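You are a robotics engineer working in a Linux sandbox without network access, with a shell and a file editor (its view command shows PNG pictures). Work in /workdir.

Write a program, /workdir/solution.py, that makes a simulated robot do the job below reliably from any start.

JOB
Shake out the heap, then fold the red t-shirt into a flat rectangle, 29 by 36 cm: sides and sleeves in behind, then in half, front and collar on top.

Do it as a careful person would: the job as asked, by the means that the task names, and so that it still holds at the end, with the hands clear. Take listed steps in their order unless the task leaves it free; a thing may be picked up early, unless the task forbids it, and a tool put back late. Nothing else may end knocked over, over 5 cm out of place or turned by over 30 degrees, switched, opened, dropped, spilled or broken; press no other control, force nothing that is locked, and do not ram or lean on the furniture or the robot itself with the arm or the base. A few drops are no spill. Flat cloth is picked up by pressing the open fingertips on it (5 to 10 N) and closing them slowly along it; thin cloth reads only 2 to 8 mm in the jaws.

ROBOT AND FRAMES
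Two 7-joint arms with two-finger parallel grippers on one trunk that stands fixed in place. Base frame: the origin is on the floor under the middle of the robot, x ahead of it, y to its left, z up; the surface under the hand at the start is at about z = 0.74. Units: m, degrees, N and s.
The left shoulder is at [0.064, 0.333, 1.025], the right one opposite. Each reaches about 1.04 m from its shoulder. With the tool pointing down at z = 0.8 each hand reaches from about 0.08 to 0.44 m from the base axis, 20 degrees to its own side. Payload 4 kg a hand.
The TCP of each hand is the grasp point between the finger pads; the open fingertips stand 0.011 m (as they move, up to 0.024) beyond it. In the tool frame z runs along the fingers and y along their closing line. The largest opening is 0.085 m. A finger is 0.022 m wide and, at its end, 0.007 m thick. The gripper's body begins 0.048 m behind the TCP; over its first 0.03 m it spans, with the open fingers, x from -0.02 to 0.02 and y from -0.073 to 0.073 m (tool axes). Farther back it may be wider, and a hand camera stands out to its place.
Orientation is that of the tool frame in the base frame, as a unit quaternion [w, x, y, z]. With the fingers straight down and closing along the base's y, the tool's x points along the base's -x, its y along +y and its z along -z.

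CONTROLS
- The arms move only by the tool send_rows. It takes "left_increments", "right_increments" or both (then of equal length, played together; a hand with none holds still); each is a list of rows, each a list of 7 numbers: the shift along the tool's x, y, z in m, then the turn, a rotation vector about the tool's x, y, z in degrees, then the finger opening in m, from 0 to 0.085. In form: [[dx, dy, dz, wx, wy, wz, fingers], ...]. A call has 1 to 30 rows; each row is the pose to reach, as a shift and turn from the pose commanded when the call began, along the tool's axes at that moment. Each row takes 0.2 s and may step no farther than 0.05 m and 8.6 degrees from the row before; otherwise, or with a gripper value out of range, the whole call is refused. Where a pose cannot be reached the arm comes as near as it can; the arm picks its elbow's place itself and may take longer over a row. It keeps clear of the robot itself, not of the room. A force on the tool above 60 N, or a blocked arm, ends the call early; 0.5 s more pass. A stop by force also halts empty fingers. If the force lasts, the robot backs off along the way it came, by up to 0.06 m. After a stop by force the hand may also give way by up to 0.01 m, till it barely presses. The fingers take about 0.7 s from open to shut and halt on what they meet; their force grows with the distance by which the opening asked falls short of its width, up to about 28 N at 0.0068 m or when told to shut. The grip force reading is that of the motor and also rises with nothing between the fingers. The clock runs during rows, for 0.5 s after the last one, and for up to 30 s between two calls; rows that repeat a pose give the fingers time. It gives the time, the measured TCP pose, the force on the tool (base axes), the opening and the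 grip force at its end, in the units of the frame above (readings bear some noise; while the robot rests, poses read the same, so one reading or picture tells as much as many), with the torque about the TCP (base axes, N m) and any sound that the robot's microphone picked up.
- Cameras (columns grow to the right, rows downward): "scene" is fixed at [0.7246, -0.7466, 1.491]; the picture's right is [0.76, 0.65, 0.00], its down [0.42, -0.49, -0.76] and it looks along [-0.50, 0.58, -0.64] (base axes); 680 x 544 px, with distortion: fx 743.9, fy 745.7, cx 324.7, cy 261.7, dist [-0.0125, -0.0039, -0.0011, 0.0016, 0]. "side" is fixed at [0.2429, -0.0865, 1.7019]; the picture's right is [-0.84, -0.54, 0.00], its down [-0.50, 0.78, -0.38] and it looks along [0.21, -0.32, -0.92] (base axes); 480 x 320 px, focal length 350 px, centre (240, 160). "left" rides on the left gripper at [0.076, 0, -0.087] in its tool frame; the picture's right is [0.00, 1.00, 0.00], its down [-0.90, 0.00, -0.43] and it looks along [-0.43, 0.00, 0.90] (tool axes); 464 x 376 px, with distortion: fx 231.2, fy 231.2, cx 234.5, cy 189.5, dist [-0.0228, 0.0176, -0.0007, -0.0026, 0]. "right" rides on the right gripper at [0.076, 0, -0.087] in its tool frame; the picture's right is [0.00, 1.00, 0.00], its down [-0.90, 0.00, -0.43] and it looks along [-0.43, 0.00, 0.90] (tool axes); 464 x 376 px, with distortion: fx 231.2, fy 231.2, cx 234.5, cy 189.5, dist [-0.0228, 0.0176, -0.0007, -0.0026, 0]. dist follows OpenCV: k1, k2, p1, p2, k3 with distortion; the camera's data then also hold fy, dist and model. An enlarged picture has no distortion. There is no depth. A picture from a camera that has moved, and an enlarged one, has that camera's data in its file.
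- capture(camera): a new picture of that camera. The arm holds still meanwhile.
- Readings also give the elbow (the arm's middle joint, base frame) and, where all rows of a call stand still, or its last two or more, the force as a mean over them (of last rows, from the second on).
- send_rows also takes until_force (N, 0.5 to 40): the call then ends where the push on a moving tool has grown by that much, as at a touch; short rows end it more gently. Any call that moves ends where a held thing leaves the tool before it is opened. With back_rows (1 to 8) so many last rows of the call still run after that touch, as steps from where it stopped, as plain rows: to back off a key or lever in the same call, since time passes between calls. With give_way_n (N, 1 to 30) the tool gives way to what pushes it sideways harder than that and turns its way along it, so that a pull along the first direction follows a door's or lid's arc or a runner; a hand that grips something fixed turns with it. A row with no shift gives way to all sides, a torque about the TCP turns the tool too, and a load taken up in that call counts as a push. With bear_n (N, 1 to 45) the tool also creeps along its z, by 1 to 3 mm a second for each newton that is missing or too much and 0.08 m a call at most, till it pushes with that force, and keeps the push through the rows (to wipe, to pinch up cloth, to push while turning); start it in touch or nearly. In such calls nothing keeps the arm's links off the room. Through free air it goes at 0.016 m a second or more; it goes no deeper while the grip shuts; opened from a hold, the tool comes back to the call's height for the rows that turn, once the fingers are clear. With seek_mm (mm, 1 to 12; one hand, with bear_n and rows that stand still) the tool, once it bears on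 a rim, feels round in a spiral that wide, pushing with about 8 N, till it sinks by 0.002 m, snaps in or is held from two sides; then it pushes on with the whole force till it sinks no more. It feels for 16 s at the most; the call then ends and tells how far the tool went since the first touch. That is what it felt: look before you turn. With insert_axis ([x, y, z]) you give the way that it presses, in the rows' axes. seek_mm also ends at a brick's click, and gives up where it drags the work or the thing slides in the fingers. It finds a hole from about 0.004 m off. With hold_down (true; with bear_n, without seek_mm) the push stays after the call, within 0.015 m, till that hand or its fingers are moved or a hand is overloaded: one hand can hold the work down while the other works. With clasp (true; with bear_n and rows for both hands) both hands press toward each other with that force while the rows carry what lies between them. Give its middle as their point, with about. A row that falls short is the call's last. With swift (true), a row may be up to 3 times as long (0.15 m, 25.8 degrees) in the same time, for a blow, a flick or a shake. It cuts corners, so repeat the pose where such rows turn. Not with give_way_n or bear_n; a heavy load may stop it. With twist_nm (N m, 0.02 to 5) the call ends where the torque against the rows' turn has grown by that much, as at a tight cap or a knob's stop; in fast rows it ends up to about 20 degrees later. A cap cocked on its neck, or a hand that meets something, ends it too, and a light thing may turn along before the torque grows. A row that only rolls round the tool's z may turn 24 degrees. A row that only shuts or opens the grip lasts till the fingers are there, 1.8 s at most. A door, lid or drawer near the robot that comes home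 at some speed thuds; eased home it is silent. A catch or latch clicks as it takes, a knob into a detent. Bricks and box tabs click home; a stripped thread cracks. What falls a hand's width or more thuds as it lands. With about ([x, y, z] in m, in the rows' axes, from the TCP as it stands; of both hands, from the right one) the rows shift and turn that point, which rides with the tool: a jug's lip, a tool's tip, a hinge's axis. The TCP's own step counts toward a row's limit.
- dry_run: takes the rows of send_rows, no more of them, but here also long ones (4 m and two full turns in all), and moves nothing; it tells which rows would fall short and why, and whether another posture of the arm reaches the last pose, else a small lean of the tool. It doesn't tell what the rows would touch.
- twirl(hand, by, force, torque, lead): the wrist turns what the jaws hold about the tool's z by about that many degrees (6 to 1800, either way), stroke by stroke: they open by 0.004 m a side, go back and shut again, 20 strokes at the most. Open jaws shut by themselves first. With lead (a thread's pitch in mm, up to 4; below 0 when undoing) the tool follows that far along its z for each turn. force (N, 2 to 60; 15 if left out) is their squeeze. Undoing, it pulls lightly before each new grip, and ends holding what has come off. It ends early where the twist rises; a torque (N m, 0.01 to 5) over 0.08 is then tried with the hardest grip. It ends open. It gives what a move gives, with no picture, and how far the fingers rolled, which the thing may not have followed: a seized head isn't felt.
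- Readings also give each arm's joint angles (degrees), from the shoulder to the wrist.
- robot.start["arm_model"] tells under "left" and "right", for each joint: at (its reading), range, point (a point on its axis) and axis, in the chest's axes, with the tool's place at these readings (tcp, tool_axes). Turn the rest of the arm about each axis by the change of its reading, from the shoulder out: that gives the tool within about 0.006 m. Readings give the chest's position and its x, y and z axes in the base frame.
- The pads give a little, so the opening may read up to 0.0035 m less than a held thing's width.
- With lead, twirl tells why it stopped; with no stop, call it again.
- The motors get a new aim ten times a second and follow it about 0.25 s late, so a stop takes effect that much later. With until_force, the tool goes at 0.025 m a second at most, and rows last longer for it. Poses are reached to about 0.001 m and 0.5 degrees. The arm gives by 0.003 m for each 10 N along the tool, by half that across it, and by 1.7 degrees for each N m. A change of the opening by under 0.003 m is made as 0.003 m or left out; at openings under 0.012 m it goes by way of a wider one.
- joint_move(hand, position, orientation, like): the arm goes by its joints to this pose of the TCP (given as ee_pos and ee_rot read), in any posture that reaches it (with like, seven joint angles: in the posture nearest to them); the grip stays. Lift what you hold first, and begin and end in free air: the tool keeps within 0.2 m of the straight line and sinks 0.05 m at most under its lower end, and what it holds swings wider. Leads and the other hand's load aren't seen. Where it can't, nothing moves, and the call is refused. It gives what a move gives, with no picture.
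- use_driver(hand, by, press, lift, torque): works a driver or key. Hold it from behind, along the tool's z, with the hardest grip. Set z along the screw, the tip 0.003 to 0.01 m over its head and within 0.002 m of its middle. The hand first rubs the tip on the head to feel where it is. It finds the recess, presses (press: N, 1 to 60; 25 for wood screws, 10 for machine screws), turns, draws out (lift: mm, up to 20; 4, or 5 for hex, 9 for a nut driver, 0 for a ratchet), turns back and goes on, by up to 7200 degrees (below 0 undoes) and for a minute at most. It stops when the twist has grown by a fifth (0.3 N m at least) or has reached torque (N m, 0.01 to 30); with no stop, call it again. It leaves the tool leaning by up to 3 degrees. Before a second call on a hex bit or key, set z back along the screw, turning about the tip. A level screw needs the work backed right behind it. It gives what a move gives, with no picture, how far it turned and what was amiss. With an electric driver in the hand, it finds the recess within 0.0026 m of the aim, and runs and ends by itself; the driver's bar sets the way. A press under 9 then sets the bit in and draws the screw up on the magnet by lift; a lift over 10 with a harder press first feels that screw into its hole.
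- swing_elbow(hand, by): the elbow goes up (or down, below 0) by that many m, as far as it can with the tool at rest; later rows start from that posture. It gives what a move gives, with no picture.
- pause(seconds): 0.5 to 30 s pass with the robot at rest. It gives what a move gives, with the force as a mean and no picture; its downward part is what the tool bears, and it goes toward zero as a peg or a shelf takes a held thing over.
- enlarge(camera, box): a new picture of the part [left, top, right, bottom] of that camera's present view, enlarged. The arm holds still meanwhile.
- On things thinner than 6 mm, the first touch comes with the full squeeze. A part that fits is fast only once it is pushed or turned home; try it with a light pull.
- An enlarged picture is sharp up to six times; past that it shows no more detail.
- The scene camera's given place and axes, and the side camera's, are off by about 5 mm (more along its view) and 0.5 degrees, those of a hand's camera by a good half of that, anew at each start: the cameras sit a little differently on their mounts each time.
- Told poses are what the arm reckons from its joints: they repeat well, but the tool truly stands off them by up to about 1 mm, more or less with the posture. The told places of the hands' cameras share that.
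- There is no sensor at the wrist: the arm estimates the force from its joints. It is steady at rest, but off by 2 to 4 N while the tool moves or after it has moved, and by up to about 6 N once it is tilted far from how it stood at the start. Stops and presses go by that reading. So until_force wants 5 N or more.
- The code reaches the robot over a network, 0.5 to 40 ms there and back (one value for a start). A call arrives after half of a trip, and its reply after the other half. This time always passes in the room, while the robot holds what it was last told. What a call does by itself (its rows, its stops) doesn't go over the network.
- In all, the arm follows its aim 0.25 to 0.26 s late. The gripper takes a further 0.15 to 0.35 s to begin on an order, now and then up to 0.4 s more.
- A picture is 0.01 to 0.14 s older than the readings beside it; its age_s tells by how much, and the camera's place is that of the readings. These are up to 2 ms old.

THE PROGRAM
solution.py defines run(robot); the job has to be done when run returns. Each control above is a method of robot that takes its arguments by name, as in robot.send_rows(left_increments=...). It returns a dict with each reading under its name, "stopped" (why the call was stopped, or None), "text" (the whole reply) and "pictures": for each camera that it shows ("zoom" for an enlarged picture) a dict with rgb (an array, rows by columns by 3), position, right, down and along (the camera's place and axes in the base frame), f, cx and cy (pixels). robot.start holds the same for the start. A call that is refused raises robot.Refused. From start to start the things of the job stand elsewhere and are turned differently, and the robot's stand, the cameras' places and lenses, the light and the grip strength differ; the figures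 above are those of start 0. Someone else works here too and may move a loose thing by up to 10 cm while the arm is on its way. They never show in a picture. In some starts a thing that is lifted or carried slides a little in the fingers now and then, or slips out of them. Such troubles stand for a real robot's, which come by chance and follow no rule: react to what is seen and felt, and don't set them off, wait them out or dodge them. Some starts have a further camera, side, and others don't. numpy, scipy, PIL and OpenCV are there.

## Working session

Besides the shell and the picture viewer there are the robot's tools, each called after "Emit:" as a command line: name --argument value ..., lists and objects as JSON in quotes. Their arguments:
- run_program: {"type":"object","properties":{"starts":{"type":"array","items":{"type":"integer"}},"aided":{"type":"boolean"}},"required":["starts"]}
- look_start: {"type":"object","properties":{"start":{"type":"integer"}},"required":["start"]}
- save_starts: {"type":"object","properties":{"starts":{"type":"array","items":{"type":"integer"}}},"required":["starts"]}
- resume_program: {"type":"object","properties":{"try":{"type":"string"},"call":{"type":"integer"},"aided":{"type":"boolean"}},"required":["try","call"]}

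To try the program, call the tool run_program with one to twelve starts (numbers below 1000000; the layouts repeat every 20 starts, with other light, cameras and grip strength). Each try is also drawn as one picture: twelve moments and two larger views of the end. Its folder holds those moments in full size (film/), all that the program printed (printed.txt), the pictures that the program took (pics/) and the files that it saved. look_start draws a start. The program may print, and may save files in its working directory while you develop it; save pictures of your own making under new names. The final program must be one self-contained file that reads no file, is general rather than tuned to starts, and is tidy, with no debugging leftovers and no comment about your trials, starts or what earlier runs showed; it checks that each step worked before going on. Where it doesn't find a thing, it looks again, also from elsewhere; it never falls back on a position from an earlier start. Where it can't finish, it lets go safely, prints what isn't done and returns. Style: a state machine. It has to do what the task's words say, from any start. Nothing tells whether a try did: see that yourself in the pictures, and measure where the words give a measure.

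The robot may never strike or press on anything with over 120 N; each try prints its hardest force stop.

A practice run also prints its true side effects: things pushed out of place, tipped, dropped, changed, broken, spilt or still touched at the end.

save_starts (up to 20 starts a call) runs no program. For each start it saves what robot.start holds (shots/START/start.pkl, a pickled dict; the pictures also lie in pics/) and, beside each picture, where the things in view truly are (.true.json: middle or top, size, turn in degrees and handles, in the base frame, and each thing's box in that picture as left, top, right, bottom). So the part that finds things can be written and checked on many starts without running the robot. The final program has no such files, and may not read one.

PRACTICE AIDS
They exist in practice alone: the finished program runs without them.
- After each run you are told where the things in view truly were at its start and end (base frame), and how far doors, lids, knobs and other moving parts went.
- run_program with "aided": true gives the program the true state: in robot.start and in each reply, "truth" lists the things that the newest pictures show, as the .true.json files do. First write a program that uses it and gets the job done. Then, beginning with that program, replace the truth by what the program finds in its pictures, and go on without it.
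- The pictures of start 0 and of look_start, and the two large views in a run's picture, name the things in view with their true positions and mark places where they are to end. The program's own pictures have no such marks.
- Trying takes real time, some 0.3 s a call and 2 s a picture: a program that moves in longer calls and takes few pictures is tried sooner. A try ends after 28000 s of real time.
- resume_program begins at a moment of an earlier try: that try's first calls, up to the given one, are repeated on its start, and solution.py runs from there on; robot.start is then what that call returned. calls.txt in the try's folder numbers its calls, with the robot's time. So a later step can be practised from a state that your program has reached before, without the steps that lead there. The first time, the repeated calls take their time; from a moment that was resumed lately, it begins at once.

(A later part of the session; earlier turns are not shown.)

```bash
cd /workdir; cat > dev/tops.py <<'E'
import sys, glob, cv2, numpy as np, re
pre=sys.argv[1]; w=int(sys.argv[2]); pat=sys.argv[3] if len(sys.argv)>3 else ''; sel=sys.argv[4:] 
ds=sorted(glob.glob(f'/workdir/runs/{pre}_*'),key=lambda d:d)
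if sel: ds=[d for d in ds if d.split('start')[-1] in sel]
per=2000//w; rows=[]
for d in ds:
    r=[]
    for f in sorted(glob.glob(d+'/top_*.jpg')):
        if not re.search(pat,f.split('/')[-1]): continue
        im=cv2.imread(f)[20:460,90:600]; im=cv2.resize(im,(w,int(w*440/510)),interpolation=cv2.INTER_AREA)
        cv2.putText(im,d.split('/')[-1].replace('start','')+' '+f.split('/')[-1][4:-4],(3,14),0,0.45,(255,255,255),1,cv2.LINE_AA); r.append(im)
    if r: rows.append(r)
n=max(map(len,rows))
if 2*n<=per:
    k=per//n; rows=[r+[np.zeros_like(r[0])]*(n-len(r)) for r in rows]; rows=[sum(rows[i:i+k],[]) for i in range(0,len(rows),k)]
rows=[r[i:i+per] for r in rows for i in range(0,len(r),per)]; n=max(map(len,rows))
cv2.imwrite('/workdir/view/a.jpg',np.vstack([np.hstack(r+[np.zeros_like(r[0])]*(n-len(r))) for r in rows]))
E
python3 dev/tops.py 008 250 '0[2-9]_[^s]|_survey|1._'; grep -hE "STATE|VIEW|STOP|TEXT|REFUSED|Error" runs/008_start*/log.txt | grep -v "force on the tool changed" | cut -c1-200
```

```text
STATE begin
STATE survey
   VIEW 1 call 5 area 0.040 rect [0.228 0.229] fill 0.76 collar 6.9 up -56 face False hem 0.000 6.9
STATE shake_out
   VIEW 2 call 11 area 0.075 rect [0.242 0.472] fill 0.66 collar 4.2 up 171 face False hem 0.000 15.0
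   VIEW 3 call 19 area 0.129 rect [0.227 0.759] fill 0.75 collar 4.1 up 164 face False hem 0.000 13.0
STATE survey
   VIEW 4 call 31 area 0.213 rect [0.459 0.769] fill 0.60 collar 3.9 up 141 face False hem 0.713 11.6
STATE open_halves
   TEXT right hand out of reach, approached as far as the arm can: row 3 (row 3: joint 6 at its end (1 is at the shoulder); short by 0.013 m and 3.0 degrees)
   TEXT left hand out of reach, approached as far as the arm can: row 1 (row 1: joint 6 at its end (1 is at the shoulder); short by 0.022 m and 10.0 degrees)
   TEXT right hand out of reach, approached as far as the arm can: row 1 (row 1: joint 6 at its end (1 is at the shoulder); short by 0.028 m and 11.0 degrees)
STATE survey
   VIEW 5 call 45 area 0.267 rect [0.609 0.635] fill 0.69 collar 1.8 up 108 face True hem 0.604 12.6
STATE spread
   TEXT left hand out of reach, approached as far as the arm can: row 3 (row 3: joint 6 at its end (1 is at the shoulder); short by 0.01 m and 2.0 degrees)
STATE survey
   VIEW 6 call 58 area 0.280 rect [0.557 0.66 ] fill 0.76 collar 3.2 up 88 face False hem 0.688 6.2
STATE shake_out
   VIEW 7 call 64 area 0.105 rect [0.218 0.735] fill 0.65 collar 3.9 up -15 face False hem 0.000 11.9
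STATE recover
STATE survey
   VIEW 8 call 74 area 0.088 rect [0.21 0.57] fill 0.73 collar 4.7 up 28 face False hem 0.000 18.0
STATE shake_out
   VIEW 9 call 80 area 0.103 rect [0.234 0.656] fill 0.67 collar 4.0 up -165 face False hem 0.000 14.7
   VIEW 10 call 88 area 0.105 rect [0.226 0.692] fill 0.67 collar 4.3 up 13 face False hem 0.000 14.7
   VIEW 11 call 96 area 0.115 rect [0.238 0.708] fill 0.68 collar 4.3 up 4 face False hem 0.000 19.3
   TEXT right hand out of reach, approached as far as the arm can: row 6 (row 6: joint 3, 6 at its end (1 is at the shoulder); short by 0.02 m and 5.0 degrees)
STATE begin
STATE survey
   VIEW 1 call 5 area 0.040 rect [0.224 0.231] fill 0.78 collar 5.9 up -57 face False hem 0.000 4.2
STATE shake_out
   VIEW 2 call 11 area 0.080 rect [0.201 0.542] fill 0.74 collar 3.5 up -171 face False hem 0.000 19.5
   VIEW 3 call 19 area 0.097 rect [0.182 0.742] fill 0.72 collar 2.9 up 15 face False hem 0.000 17.4
   TEXT right hand out of reach, approached as far as the arm can: row 6 (row 6: joint 3, 6 at its end (1 is at the shoulder); short by 0.007 m and 3.0 degrees)
STATE survey
   VIEW 4 call 33 area 0.194 rect [0.429 0.742] fill 0.61 collar 0.9 up -137 face False hem 0.726 15.7
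STATE spread
   STOP stopped in row 2 (right hand): the held thing left the tool; the commanded pose is now the measured one
STATE recover
STATE survey
   VIEW 5 call 43 area 0.055 rect [0.214 0.359] fill 0.72 collar 5.0 up -136 face True hem 0.000 12.4
STATE shake_out
   VIEW 6 call 49 area 0.088 rect [0.194 0.721] fill 0.63 collar 4.2 up -167 face False hem 0.000 13.5
STATE survey
   VIEW 7 call 61 area 0.190 rect [0.392 0.772] fill 0.63 collar 1.5 up -139 face False hem 0.718 5.9
STATE spread
   TEXT left hand out of reach, approached as far as the arm can: row 4 (row 4: joint 6 at its end (1 is at the shoulder); short by 0.016 m and 3.0 degrees)
   TEXT right hand out of reach, approached as far as the arm can: row 4 (row 4: joint 6 at its end (1 is at the shoulder); short by 0.043 m and 10.0 degrees)
STATE survey
   STOP stopped in row 4 (right hand): the force on the tool passed its limit at 60 N (the readings are from after the
   STOP stopped (right hand): the arm was blocked; the commanded pose is now the measured one
   VIEW 8 call 76 area 0.299 rect [0.51  0.675] fill 0.87 collar 2.3 up -85 face True hem 0.716 2.2
STATE fold_first_side
STATE fold_second_side
   VIEW 9 call 88 area 0.261 rect [0.492 0.669] fill 0.79 collar 4.1 up -110 face False hem 0.696 5.3
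STATE fold_in_half
   VIEW 10 call 96 area 0.184 rect [0.289 0.665] fill 0.96 collar 4.7 up -14 face False hem 0.000 1.6
   TEXT right hand out of reach, approached as far as the arm can: row 2 (row 2: joint 4 at its end (1 is at the shoulder); short by 0.005 m and 0.0 degrees)
   TEXT right hand out of reach, approached as far as the arm can: row 1 (row 1: joint 4 at its end (1 is at the shoulder); short by 0.011 m and 0.0 degrees)
REFUSED enlarge 733 is not a number from 0 to 464
STATE begin
STATE survey
   VIEW 1 call 5 area 0.040 rect [0.232 0.234] fill 0.74 collar 7.2 up 80 face False hem 0.000 8.7
STATE shake_out
   VIEW 2 call 11 area 0.077 rect [0.216 0.473] fill 0.75 collar 5.1 up 2 face False hem 0.000 15.9
   VIEW 3 call 19 area 0.129 rect [0.276 0.765] fill 0.61 collar 4.7 up -174 face True hem 0.000 6.1
STATE survey
   VIEW 4 call 31 area 0.201 rect [0.437 0.772] fill 0.60 collar 1.2 up 135 face False hem 0.724 14.0
STATE spread
   TEXT left hand out of reach, approached as far as the arm can: row 4 (row 4: joint 6 at its end (1 is at the shoulder); short by 0.026 m and 5.0 degrees)
   TEXT right hand out of reach, approached as far as the arm can: row 4 (row 4: joint 6 at its end (1 is at the shoulder); short by 0.025 m and 5.0 degrees)
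   TEXT right hand out of reach, approached as far as the arm can: row 1 (row 1: joint 6 at its end (1 is at the shoulder); short by 0.021 m and 6.0 degrees)
STATE survey
   STOP stopped in row 4 (right hand): the force on the tool passed its limit at 60 N (the readings are from after the
   STOP stopped (right hand): the arm was blocked; the commanded pose is now the measured one
   VIEW 5 call 47 area 0.253 rect [0.553 0.663] fill 0.69 collar 1.1 up 92 face True hem 0.594 16.8
STATE spread
   TEXT right hand out of reach, approached as far as the arm can: row 10 (row 10: joint 6, 7 at its end (1 is at the shoulder); short by 0.02 m and 16.0 degrees)
   TEXT right hand out of reach, approached as far as the arm can: row 1 (row 1: joint 6, 7 at its end (1 is at the shoulder); short by 0.051 m and 15.0 degrees)
STATE recover
STATE survey
   TEXT right hand out of reach, approached as far as the arm can: row 2 (row 2: joint 6, 7 at its end (1 is at the shoulder); short by 0.033 m and 9.0 degrees)
   VIEW 6 call 55 area 0.253 rect [0.551 0.659] fill 0.70 collar 1.1 up 91 face True hem 0.589 18.4
STATE spread
   TEXT left hand out of reach, approached as far as the arm can: row 3 (row 3: joint 6 at its end (1 is at the shoulder); short by 0.018 m and 4.0 degrees)
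STATE survey
   VIEW 7 call 68 area 0.238 rect [0.533 0.631] fill 0.71 collar 1.6 up 95 face False hem 0.625 14.7
STATE spread
   TEXT right hand out of reach, approached as far as the arm can: row 4 (row 4: joint 6 at its end (1 is at the shoulder); short by 0.036 m and 8.0 degrees)
STATE survey
   VIEW 8 call 81 area 0.257 rect [0.523 0.654] fill 0.75 collar 2.5 up 100 face True hem 0.702 8.6
STATE spread
   TEXT right hand out of reach, approached as far as the arm can: row 4 (row 4: joint 6 at its end (1 is at the shoulder); short by 0.033 m and 7.0 degrees)
STATE survey
   VIEW 9 call 94 area 0.288 rect [0.532 0.659] fill 0.82 collar 2.8 up 87 face False hem 0.698 6.3
STATE spread
   TEXT left hand out of reach, approached as far as the arm can: row 4 (row 4: joint 6 at its end (1 is at the shoulder); short by 0.013 m and 3.0 degrees)
   TEXT right hand out of reach, approached as far as the arm can: row 4 (row 4: joint 6 at its end (1 is at the shoulder); short by 0.047 m and 11.0 degrees)
REFUSED enlarge 894 is not a number from 0 to 464
STATE begin
STATE survey
   VIEW 1 call 5 area 0.040 rect [0.224 0.231] fill 0.77 collar 6.0 up -56 face False hem 0.000 4.0
STATE shake_out
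   VIEW 2 call 11 area 0.075 rect [0.213 0.549] fill 0.64 collar 5.2 up 8 face False hem 0.000 12.3
   VIEW 3 call 19 area 0.103 rect [0.199 0.747] fill 0.69 collar 4.3 up -171 face False hem 0.000 14.4
STATE survey
   VIEW 4 call 31 area 0.171 rect [0.361 0.764] fill 0.62 collar 2.5 up -128 face False hem 0.756 13.2
STATE spread
   TEXT left hand out of reach, approached as far as the arm can: row 4 (row 4: joint 6 at its end (1 is at the shoulder); short by 0.031 m and 7.0 degrees)
   TEXT right hand out of reach, approached as far as the arm can: row 4 (row 4: joint 6 at its end (1 is at the shoulder); short by 0.043 m and 10.0 degrees)
STATE survey
   STOP stopped in row 4 (right hand): the arm was blocked; the commanded pose is now the measured one
   STOP stopped (right hand): the arm was blocked; the commanded pose is now the measured one
   VIEW 5 call 46 area 0.308 rect [0.554 0.704] fill 0.79 collar 2.2 up -87 face True hem 0.726 3.2
STATE fold_first_side
   STOP stopped in row 2 (left hand): the held thing left the tool; the commanded pose is now the measured one
STATE recover
STATE survey
   VIEW 6 call 56 area 0.067 rect [0.204 0.465] fill 0.70 collar 4.3 up -50 face False hem 0.000 6.7
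STATE shake_out
   VIEW 7 call 62 area 0.114 rect [0.228 0.742] fill 0.67 collar 5.4 up -173 face False hem 0.000 17.5
STATE survey
   VIEW 8 call 74 area 0.174 rect [0.362 0.766] fill 0.63 collar 4.3 up 138 face False hem 0.764 3.8
STATE open_halves
   TEXT left hand out of reach, approached as far as the arm can: row 3 (row 3: joint 6 at its end (1 is at the shoulder); short by 0.024 m and 4.0 degrees)
   TEXT left hand out of reach, approached as far as the arm can: row 1 (row 1: joint 6 at its end (1 is at the shoulder); short by 0.029 m and 8.0 degrees)
   TEXT right hand out of reach, approached as far as the arm can: row 1 (row 1: joint 6 at its end (1 is at the shoulder); short by 0.027 m and 13.0 degrees)
STATE survey
   VIEW 9 call 88 area 0.180 rect [0.513 0.548] fill 0.64 collar 4.6 up 122 face False hem 0.000 11.6
STATE shake_out
   VIEW 10 call 94 area 0.100 rect [0.195 0.731] fill 0.70 collar 5.0 up 178 face False hem 0.000 16.2
STATE begin
STATE survey
   VIEW 1 call 5 area 0.040 rect [0.229 0.232] fill 0.75 collar 7.7 up 124 face False hem 0.000 10.3
STATE shake_out
   VIEW 2 call 11 area 0.092 rect [0.186 0.716] fill 0.69 collar 4.8 up -170 face False hem 0.000 13.4
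   STOP stopped in row 11 (right hand): the held thing left the tool; the commanded pose is now the measured one
STATE recover
STATE survey
   VIEW 3 call 20 area 0.071 rect [0.23  0.498] fill 0.62 collar 5.9 up -23 face True hem 0.000 9.2
STATE shake_out
   VIEW 4 call 26 area 0.101 rect [0.192 0.708] fill 0.74 collar 4.0 up -14 face False hem 0.000 16.0
STATE survey
   VIEW 5 call 38 area 0.162 rect [0.327 0.729] fill 0.68 collar 5.4 up 129 face False hem 0.697 10.2
STATE open_halves
STATE survey
   VIEW 6 call 50 area 0.219 rect [0.419 0.604] fill 0.87 collar 4.7 up 5 face False hem 0.630 5.6
STATE shake_out
   VIEW 7 call 56 area 0.127 rect [0.239 0.728] fill 0.73 collar 3.8 up -7 face False hem 0.000 18.1
STATE survey
   VIEW 8 call 68 area 0.161 rect [0.343 0.72 ] fill 0.65 collar 5.0 up -132 face True hem 0.724 6.0
STATE open_halves
   TEXT right hand out of reach, approached as far as the arm can: row 5 (row 5: joint 6 at its end (1 is at the shoulder); short by 0.013 m and 7.0 degrees)
STATE survey
   VIEW 9 call 81 area 0.212 rect [0.448 0.584] fill 0.81 collar 4.0 up -115 face True hem 0.000 21.6
STATE shake_out
   VIEW 10 call 87 area 0.116 rect [0.241 0.674] fill 0.71 collar 3.6 up -167 face False hem 0.000 20.0
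   VIEW 11 call 95 area 0.108 rect [0.23  0.676] fill 0.69 collar 4.3 up 175 face False hem 0.000 21.5
   VIEW 12 call 103 area 0.133 rect [0.271 0.73 ] fill 0.67 collar 4.7 up -15 face False hem 0.000 21.1
REFUSED enlarge -264 is not a number from 0 to 464
STATE begin
STATE survey
   VIEW 1 call 5 area 0.036 rect [0.212 0.22 ] fill 0.76 collar 7.3 up 122 face False hem 0.000 7.1
STATE shake_out
   VIEW 2 call 11 area 0.072 rect [0.194 0.529] fill 0.70 collar 4.8 up 144 face False hem 0.000 16.2
   VIEW 3 call 19 area 0.093 rect [0.198 0.717] fill 0.66 collar 4.9 up -164 face False hem 0.000 20.8
   VIEW 4 call 27 area 0.103 rect [0.216 0.731] fill 0.65 collar 5.1 up -179 face False hem 0.000 22.0
STATE survey
   VIEW 5 call 39 area 0.129 rect [0.329 0.751] fill 0.52 collar 5.9 up -142 face False hem 0.655 5.4
STATE shake_out
   VIEW 6 call 45 area 0.093 rect [0.185 0.761] fill 0.66 collar 5.2 up -7 face False hem 0.000 5.4
STATE survey
   VIEW 7 call 57 area 0.117 rect [0.293 0.769] fill 0.52 collar 4.5 up 157 face False hem 0.000 11.2
STATE shake_out
   VIEW 8 call 63 area 0.097 rect [0.233 0.75 ] fill 0.55 collar 4.9 up 10 face False hem 0.000 15.7
STATE survey
   VIEW 9 call 75 area 0.178 rect [0.44  0.773] fill 0.52 collar 1.3 up 128 face True hem 0.699 18.1
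STATE spread
   TEXT left hand out of reach, approached as far as the arm can: row 4 (row 4: joint 6 at its end (1 is at the shoulder); short by 0.028 m and 7.0 degrees)
   TEXT right hand out of reach, approached as far as the arm can: row 4 (row 4: joint 6 at its end (1 is at the shoulder); short by 0.036 m and 8.0 degrees)
STATE survey
   VIEW 10 call 88 area 0.233 rect [0.539 0.67 ] fill 0.65 collar 1.6 up 88 face False hem 0.560 15.1
STATE spread
   TEXT right hand out of reach, approached as far as the arm can: row 3 (row 3: joint 6 at its end (1 is at the shoulder); short by 0.011 m and 2.0 degrees)
REFUSED enlarge 674 is not a number from 0 to 464
```

View /workdir/view/a.jpg

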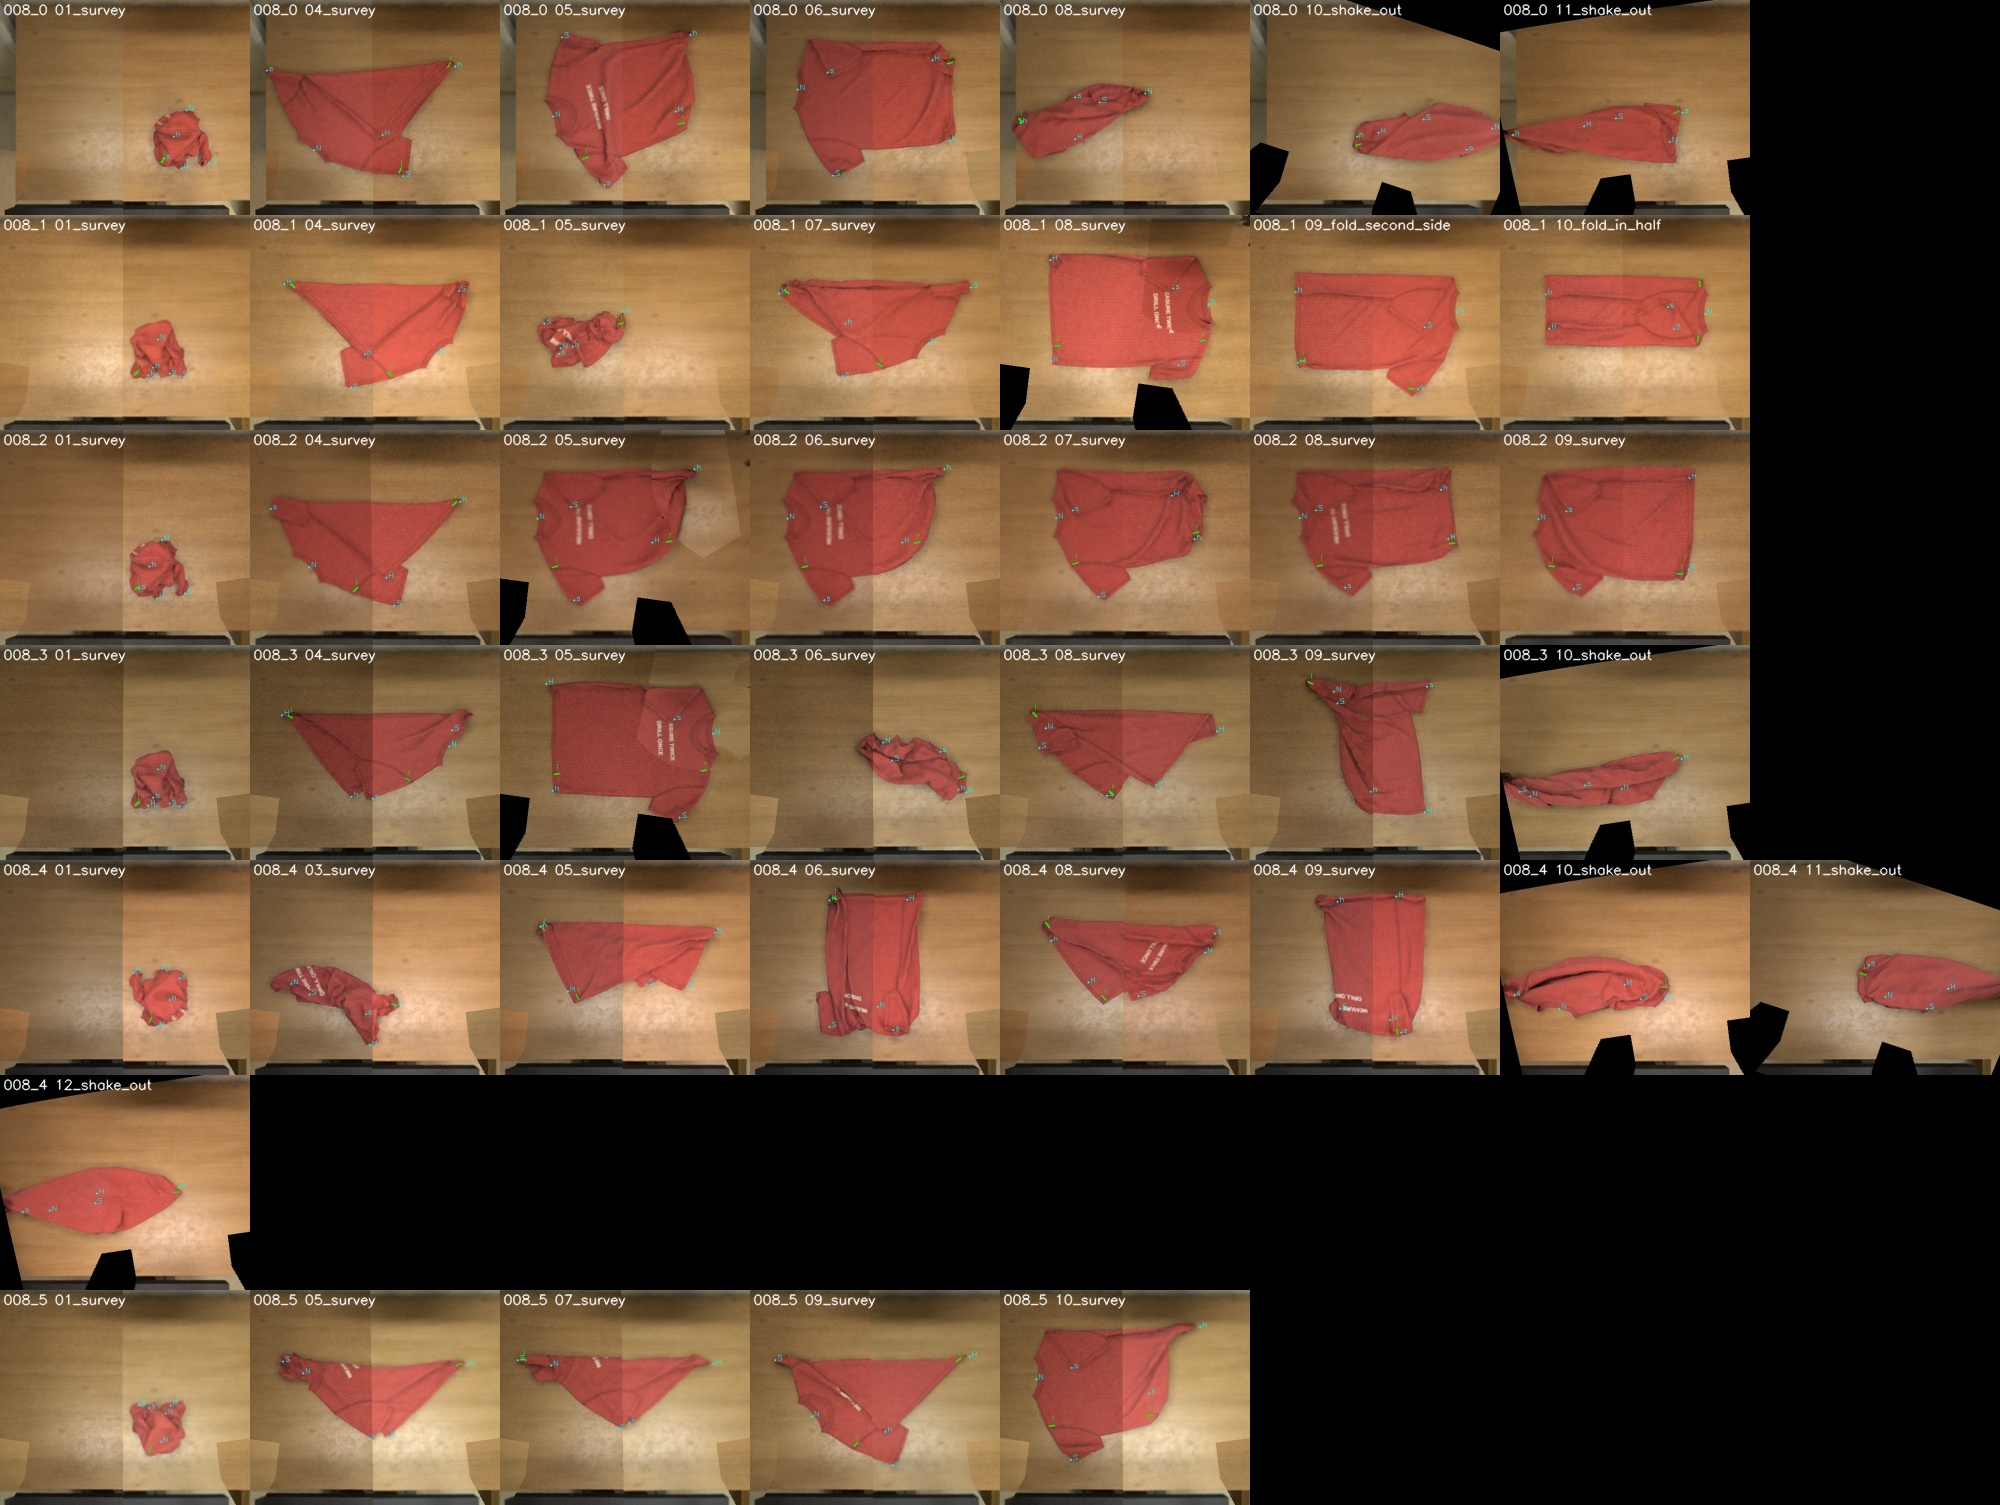

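```bash
cd /workdir; ls; ls dev runs | head -100; wc -l dev/*.py
```

```text
dev
pics
runs
shots
solution.py
start0
view
dev:
core.py
dbg.py
e1.py
e2.py
e3.py
e4.py
e5.py
e6.py
fake.py
kin.py
lib0.py
lib1.py
lib2.py
rec.py
sheet.py
t1.py
t2.py
tops.py
x1.py

runs:
002_start0
003_start1
003_start2
004_start3
005_start0
005_start1
005_start10
005_start11
005_start15
005_start19
005_start2
005_start3
005_start4
005_start5
005_start6
005_start7
006_start0
006_start1
006_start2
006_start3
006_start4
006_start5
007_start1
008_start0
008_start1
008_start2
008_start3
008_start4
008_start5
  651 dev/core.py
   70 dev/dbg.py
   24 dev/e1.py
   65 dev/e2.py
   35 dev/e3.py
   90 dev/e4.py
  137 dev/e5.py
   34 dev/e6.py
   29 dev/fake.py
   37 dev/kin.py
   62 dev/lib0.py
   97 dev/lib1.py
  137 dev/lib2.py
   41 dev/rec.py
    9 dev/sheet.py
    9 dev/t1.py
   18 dev/t2.py
   17 dev/tops.py
    3 dev/x1.py
 1565 total
```

```bash
cd /workdir; sed -n 1,420p dev/core.py
```

```text
"""Shake out the heaped red t-shirt, spread it and fold it to 29 by 36 cm.

Points on the table are complex numbers x + iy in the base frame. Points on the shirt are
complex too: the real part runs towards the collar, the imaginary part across the chest.
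"""
from collections import namedtuple

import cv2
import numpy as np
from scipy.ndimage import gaussian_filter1d
from scipy.spatial.transform import Rotation

HANDS = ("left", "right")
SIDE = {"left": 1, "right": -1}
OTHER = {"left": "right", "right": "left"}
SHOULDER = {hand: 0.06 + 0.33j * SIDE[hand] for hand in HANDS}
SHOULDER_Z, UPPER_ARM, FOREARM, HAND_LENGTH = 1.025, 0.421, 0.314, 0.31
TABLE_Z = 0.74
MID_Y = -0.02
WORKSPACE = [0.2, -0.85, TABLE_Z + 0.015], [0.94, 0.75, 1.7]
WIDE, PINCH, SHUT = 0.085, 0.045, 0.0
FINGERTIP = 0.0215

FOLDED_WIDTH, FOLDED_LENGTH = 0.29, 0.36
HALF_OUTLINE = np.array([-0.018, -0.016 + 0.03j, -0.010 + 0.056j, 0.076j, -0.016 + 0.091j,
                         -0.070 + 0.2j, -0.172 + 0.36j, -0.285 + 0.275j, -0.27 + 0.228j,
                         -0.66 + 0.215j, -0.66])
SEAM, CUFF, HEM_CORNER = HALF_OUTLINE[[5, 6, 9]]

CELL, MAP_CORNER, MAP_SHAPE = 0.002, 1.06 + 0.66j, (480, 860)
MAP = MAP_CORNER - CELL * (np.arange(MAP_SHAPE[0])[:, None] + 1j * np.arange(MAP_SHAPE[1]))
STEP = 0.004

Goal = namedtuple("Goal", "position rotation opening", defaults=(None, None, None))


# ---------------------------------------------------------------- geometry

def unit(z):
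    return z / abs(z)


def dot(a, b):
    return (a * np.conj(b)).real


def xyz(point, z):
    return np.array([point.real, point.imag, z])


def flat(position):
    return position[0] + 1j * position[1]


def mirror(point, origin, direction):
    return origin + direction * np.conj((point - origin) / direction)


def resample(points):
    arc = np.r_[0, np.cumsum(abs(np.diff(points)))]
    at = np.arange(0, arc[-1], STEP)
    return np.interp(at, arc, points.real) + 1j * np.interp(at, arc, points.imag)


def tool(heading, lean=0j):
    """Fingers down with the camera towards heading, then tipped by lean (degrees) its way."""
    upright = Rotation.from_euler("xz", [np.pi, np.angle(heading)])
    return Rotation.from_rotvec([lean.imag, -lean.real, 0], degrees=True) * upright


LEANS = (np.arange(-96, 97, 3)[:, None] + 1j * np.arange(-96, 97, 3)).ravel()


def easy_lean(hand, position, wanted=0j, level=None):
    """The lean nearest to the wanted one that the arm reaches; if it can, not along level."""
    tilt = np.radians(abs(LEANS))
    out = np.sin(tilt) * np.exp(1j * np.angle(LEANS))
    wrist = flat(position) - HAND_LENGTH * out - SHOULDER[hand]
    rise = position[2] + HAND_LENGTH * np.cos(tilt) - SHOULDER_Z
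    reach = np.hypot(abs(wrist), rise)
    inner = np.arccos(np.clip((FOREARM**2 + reach**2 - UPPER_ARM**2) / (2 * FOREARM * reach), -1, 1))
    slope = np.arctan2(abs(wrist), rise) + inner
    bend = np.arccos(np.clip(np.sin(slope) * dot(out, unit(wrist)) - np.cos(slope) * np.cos(tilt), -1, 1))
    strain = (np.maximum(0, reach - 0.71) + np.maximum(0, 0.29 - reach)
              + np.maximum(0, 0.12 - abs(wrist)) + np.maximum(0, bend - 1.9) / 5)
    cost = abs(LEANS - wanted) ** 2 + 1e6 * strain
    if level is not None:
        cost += 8 * dot(LEANS, level) ** 2
    return LEANS[np.argmin(cost)]


def outward(hand, point):
    return unit(point - SHOULDER[hand])


def free_goal(hand, point, z, pitch=0, opening=None):
    """A pose with the wrist at ease, the fingers pitched away from the shoulder."""
    position, heading = xyz(point, z), outward(hand, point)
    return Goal(position, tool(heading, easy_lean(hand, position, pitch * heading)), opening)


# ---------------------------------------------------------------- seeing

def project(picture, points):
    rays = points - picture["position"]
    depth = np.maximum(rays @ picture["along"], 1e-3)
    x, y = rays @ picture["right"] / depth, rays @ picture["down"] / depth
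    k1, k2, p1, p2, _ = picture.get("dist", [0] * 5)
    r = np.minimum(x * x + y * y, 4)
    scale = 1 + k1 * r + k2 * r * r
    u = x * scale + 2 * p1 * x * y + p2 * (r + 2 * x * x)
    v = y * scale + p1 * (r + 2 * y * y) + 2 * p2 * x * y
    return ((u * picture["f"] + picture["cx"]).astype(np.float32),
            (v * picture.get("fy", picture["f"]) + picture["cy"]).astype(np.float32))


def past_fingers(picture):
    """The pixels of a hand camera that its own open fingers leave free."""
    free = np.ones(picture["rgb"].shape[:2], np.uint8)
    finger = np.array([[70, 25], [112, 25], [150, 80], [250, 100], [250, 200], [0, 200],
                       [0, 125], [92, 125], [70, 70]])
    for side in (1, -1):
        cv2.fillPoly(free, [(finger * [side, 1] + [picture["cx"], picture["cy"]]).astype(np.int32)], 0)
    return free


def top_view(pictures, z):
    """The pictures laid on the plane at height z, each where it looks down most steeply."""
    points = np.dstack([MAP.real, MAP.imag, np.full(MAP_SHAPE, z)])
    image, best = np.zeros(MAP_SHAPE + (3,), np.uint8), np.zeros(MAP_SHAPE)
    for picture in pictures:
        u, v = project(picture, points)
        rays = points - picture["position"]
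        steep = -rays[..., 2] / np.linalg.norm(rays, axis=2)
        steep *= cv2.remap(past_fingers(picture), u, v, cv2.INTER_NEAREST) * (rays @ picture["along"] > 0.05)
        better = steep > best
        image[better] = cv2.remap(picture["rgb"], u, v, cv2.INTER_CUBIC)[better]
        best[better] = steep[better]
    return image


def redness(image):
    colour = cv2.GaussianBlur(image.astype(np.float32), (0, 0), 0.8)
    return (colour[..., 0] - 2 * colour[..., 1] + colour[..., 2]) / (colour.sum(2) + 25)


def top_edge(reach):
    """The shirt's outline from the middle of the neck to both sides, anticlockwise."""
    half = resample(HALF_OUTLINE)[:round(reach / STEP) + 1]
    return np.r_[np.conj(half[:0:-1]), half]


class View:
    """The red cloth as seen from above."""

    def __init__(self, pictures, z=TABLE_Z + 0.008):
        self.image = top_view(pictures, z)
        red = cv2.morphologyEx((redness(self.image) > 0.14).astype(np.uint8), cv2.MORPH_OPEN, np.ones((3, 3)))
        contours, _ = cv2.findContours(red, cv2.RETR_EXTERNAL, cv2.CHAIN_APPROX_NONE)
        self.area = 0.0
        if not contours:
            return
        contour = max(contours, key=cv2.contourArea)
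        self.mask = cv2.fillPoly(np.zeros_like(red), [contour], 1) > 0
        self.cloth = MAP[self.mask]
        self.area = len(self.cloth) * CELL**2
        self.print = MAP[(cv2.erode(self.mask.astype(np.uint8), np.ones((9, 9))) > 0) & (red == 0)]
        edge = MAP[contour[:, 0, 1], contour[:, 0, 0]]
        if (edge.conj() * np.roll(edge, -1)).imag.sum() < 0:
            edge = edge[::-1]
        edge = gaussian_filter1d(edge, 1.5, mode="wrap")
        self.edge = resample(np.r_[edge, edge[0]])

    def farthest(self, point):
        return self.edge[np.argmax(abs(self.edge - point))]

    def extreme(self, direction):
        return self.edge[np.argmax(dot(self.edge, direction))]

    def nearest(self, point):
        return self.edge[np.argmin(abs(self.edge - point))]

    def inward(self, tip):
        return unit(self.cloth[abs(self.cloth - tip) < 0.05].mean() - tip)

    def match(self, shape, give=0.0):
        """For a piece of outline centred on each edge point: its misfit, turn and origin.

        The share give of any gentle bending is not counted as misfit.
        """
        count = len(shape)
        pieces = self.edge[(np.arange(len(self.edge))[:, None] + np.arange(count) - count // 2) % len(self.edge)]
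        middles = pieces.mean(1)
        pieces, centred = pieces - middles[:, None], shape - shape.mean()
        turns = unit(pieces @ centred.conj())
        errors = ((pieces / turns[:, None] - centred) / unit(np.gradient(shape))).imag
        bends = np.linalg.qr(np.vander(np.linspace(-1, 1, count), 4))[0]
        misfits = np.sqrt(((errors - give * errors @ bends @ bends.T) ** 2).mean(1))
        return misfits, turns, middles - turns * shape.mean()


class Shirt:
    """The shirt's parts in a view, found from its collar and shoulders."""

    def __init__(self, view):
        self.view = view
        misfits, turns, origins = view.match(top_edge(0.18), give=0.75)
        self.neck = int(np.argmin(misfits))
        self.misfit, self.up, self.origin = misfits[self.neck], turns[self.neck], origins[self.neck]
        self.near = 1 if (1j * self.up).real < 0 else -1
        self.face_up = np.sum(abs(view.print - self.place(-0.17)) < 0.15) > 60

    def place(self, point, side=1):
        return self.origin + self.up * (point.real + 1j * side * point.imag)

    def own(self, point):
        return (point - self.origin) / self.up

    def shoulder(self, across, side):
        """The point of the top edge that lies so far from the shirt's middle line."""
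        edge = self.view.edge[(self.neck + side * np.arange(100)) % len(self.view.edge)]
        return edge[np.argmin(abs(side * self.own(edge).imag - across))]

    def cuff(self, side):
        edge = self.view.edge[(self.neck + side * np.arange(125)) % len(self.view.edge)]
        return edge[np.argmax(side * self.own(edge).imag)]

    def hem_corner(self, side):
        """The corner, its distance from the other shoulder and its misfit as a right angle."""
        edge = self.view.edge
        spans = abs(edge - self.place(SEAM, -side))
        spans[(side * self.own(edge).imag < 0.0) | (self.own(edge).real > -0.4)] = 0
        index = int(np.argmax(spans))
        legs = STEP * np.arange(1, 26)
        misfits = self.view.match(np.r_[legs[::-1], 0, -1j * legs])[0]
        return edge[index], spans[index], misfits[(index + np.arange(-4, 5)) % len(edge)].min()


# ---------------------------------------------------------------- moving

class Arms:
    """Both arms, moved through goals in the base frame."""

    def __init__(self, robot):
        self.robot, self.reading = robot, robot.start
        self.opening = {hand: WIDE if self.gap(hand) > 0.02 else SHUT for hand in HANDS}

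    def call(self, control, **arguments):
        reply = getattr(self.robot, control)(**arguments)
        if "left_ee_pos" in reply:
            self.reading = reply
        return reply

    def position(self, hand):
        return np.array(self.reading[hand + "_ee_pos"])

    def point(self, hand):
        return flat(self.position(hand))

    def rotation(self, hand):
        return Rotation.from_quat(np.roll(self.reading[hand + "_ee_rot"], -1))

    def gap(self, hand):
        return self.reading[hand + "_opening"]

    def holding(self, hands=HANDS):
        return all(0.0008 < self.gap(hand) < 0.03 for hand in hands)

    def span(self):
        return np.linalg.norm(self.position("left") - self.position("right"))

    def shifted(self, hand, shift=0j, rise=0.0, opening=None):
        return Goal(self.position(hand) + xyz(shift, rise), None, opening)

    def picture(self, camera):
        return self.call("capture", camera=camera)["pictures"][camera]

    def rows(self, legs, step, turn):
        """For each row, the number of its leg and each hand's full goal."""
        now = {hand: Goal(self.position(hand), self.rotation(hand), self.opening[hand])
               for hand in HANDS if any(hand in leg for leg in legs)}
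        rows = []
        for number, leg in enumerate(legs):
            goals = {hand: Goal(*(old if new is None else new for old, new in zip(now[hand], leg.get(hand, Goal()))))
                     for hand in now}
            goals = {hand: goal._replace(position=np.clip(goal.position, *WORKSPACE)) for hand, goal in goals.items()}
            shifts = {hand: goals[hand].position - now[hand].position for hand in now}
            turns = {hand: (now[hand].rotation.inv() * goals[hand].rotation).as_rotvec() for hand in now}
            count = int(np.ceil(max(leg.get("rows", 1),
                                    *(np.linalg.norm(shift) / step for shift in shifts.values()),
                                    *(np.degrees(np.linalg.norm(by)) / turn for by in turns.values()))))
            for part in np.arange(1, count + 1) / count:
                rows.append((number, {hand: Goal(now[hand].position + part * shifts[hand],
                                                 now[hand].rotation * Rotation.from_rotvec(part * turns[hand]),
                                                 goals[hand].opening) for hand in now}))
            now = goals
        return rows

    def increments(self, rows):
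        arguments = {}
        for hand in rows[0][1]:
            back, start = self.rotation(hand).inv(), self.position(hand)
            arguments[hand + "_increments"] = [
                np.r_[back.apply(goals[hand].position - start),
                      (back * goals[hand].rotation).as_rotvec(degrees=True), goals[hand].opening].tolist()
                for _, goals in rows]
        return arguments

    def miss(self, goals):
        return max(np.linalg.norm(goal.position - self.position(hand)) for hand, goal in goals.items())

    def reachable(self, *legs):
        rows = self.rows(legs, 0.09, 16)[:30]
        return "short" not in self.call("dry_run", **self.increments(rows))["text"]

    def move(self, *legs, pace=1, **options):
        """Go through the legs, passing over any that fall short; true if the last is reached."""
        if pace > 1:
            options["swift"] = True
        legs = list(legs)
        while legs:
            rows = self.rows(legs, 0.045 * pace, 8 * pace)
            sent = rows[:30]
            reply = self.call("send_rows", **self.increments(sent), **options)
            arrived = self.miss(sent[-1][1]) < 0.025
            number, goals = sent[-1] if arrived else min(sent, key=lambda row: self.miss(row[1]))
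            self.opening.update({hand: goal.opening for hand, goal in goals.items()})
            if reply["stopped"] or (arrived and len(rows) == len(sent)):
                return arrived and not reply["stopped"]
            last = dict(rows)
            legs = [last[later] for later in range(number + (not arrived), len(legs))]
        return False

    def joint_move(self, hand, goal):
        try:
            self.call("joint_move", hand=hand, position=goal.position.tolist(),
                      orientation=np.roll(goal.rotation.as_quat(), 1).tolist(),
                      like=[0, -5, -25, 55, 12, 104, -22])
        except self.robot.Refused:
            return False
        return True

    def wound_up(self, hand):
        return np.abs(self.reading[hand + "_joint angles"][::2]).max() > 100


def look_goal(hand):
    heading = np.exp(-0.14j * SIDE[hand])
    return Goal(np.array([0.36, MID_Y + 0.16 * SIDE[hand], 1.38]), tool(heading, 30 * heading), WIDE)


def park_goal(hand):
    return free_goal(hand, 0.25 + 0.68j * SIDE[hand], 1.2, 20, WIDE)


def easy_heading(hand, stations):
    """Which way the camera should face, +1 or -1 along the ridge, at (point, ridge) stations."""
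    def worst_roll(sign):
        rolls = np.unwrap([np.angle(sign * ridge / outward(hand, point)) for point, ridge in stations])
        return np.abs(rolls).max()
    return min((1, -1), key=worst_roll)


def share_out(first, second):
    """Two points, given to the hands so that the arms do not cross."""
    def cost(left, right):
        a, b = SHOULDER["left"], SHOULDER["right"]
        crossed = (((b - a) / (left - a)).imag * ((right - a) / (left - a)).imag < 0
                   and ((a - b) / (right - b)).imag * ((left - b) / (right - b)).imag < 0)
        return crossed + abs(left - a) ** 2 + abs(right - b) ** 2
    return dict(zip(HANDS, min((first, second), (second, first), key=lambda pair: cost(*pair))))


class Handling:
    """What the hands do with cloth."""

    def __init__(self, robot):
        self.arms = Arms(robot)

    def look(self):
        arms = self.arms
        arms.move({hand: arms.shifted(hand, -0.03 * (arms.point(hand).real > 0.6), 0.1 * (arms.position(hand)[2] < 0.9))
                   for hand in HANDS}, {hand: look_goal(hand) for hand in HANDS}, pace=2)
        for hand in HANDS:
            if arms.wound_up(hand) or arms.miss({hand: look_goal(hand)}) > 0.03:
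                arms.joint_move(hand, look_goal(hand))
        return View([arms.picture(hand) for hand in HANDS])

    def pinch(self, points, headings, leans=None, opening=PINCH):
        """Press the open fingertips on the cloth and close them: a ridge along the heading."""
        arms, above, down = self.arms, {}, {}
        for hand, point in points.items():
            lean = easy_lean(hand, xyz(point, TABLE_Z + 0.03), leans[hand] if leans else 0j, 1j * headings[hand])
            rotation = tool(headings[hand], lean)
            position = xyz(point, TABLE_Z + 0.009) - rotation.apply([0, 0, FINGERTIP])
            above[hand], down[hand] = Goal(position + [0, 0, 0.12], rotation, opening), Goal(position)
        for hand in HANDS:
            if hand not in points and not arms.holding([hand]):
                above[hand] = park_goal(hand)
        if not arms.move(above, {**down, "rows": 3}, pace=2):
            return False
        arms.move({**{hand: Goal() for hand in points}, "rows": 3},
                  {hand: Goal(opening=SHUT) for hand in points}, bear_n=7)
        if any(arms.gap(hand) > 0.014 for hand in points):
            arms.move({hand: Goal(opening=SHUT) for hand in points})
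        return arms.holding(points)

    def pinch_tip(self, hand, view, tip):
        inward = view.inward(tip)
        heading = inward * easy_heading(hand, [(tip, inward)])
        return self.pinch({hand: tip + 0.02 * inward}, {hand: heading})

    def release(self, hands=HANDS, wipe=0j):
        arms = self.arms
        arms.move({hand: Goal(opening=0.035) for hand in hands})
        arms.move({**{hand: arms.shifted(hand, wipe) for hand in hands}, "rows": 2},
                  {hand: arms.shifted(hand, 1.3 * wipe, 0.09) for hand in hands})

    def shake(self, hands):
        arms, high, low = self.arms, {}, {}
```

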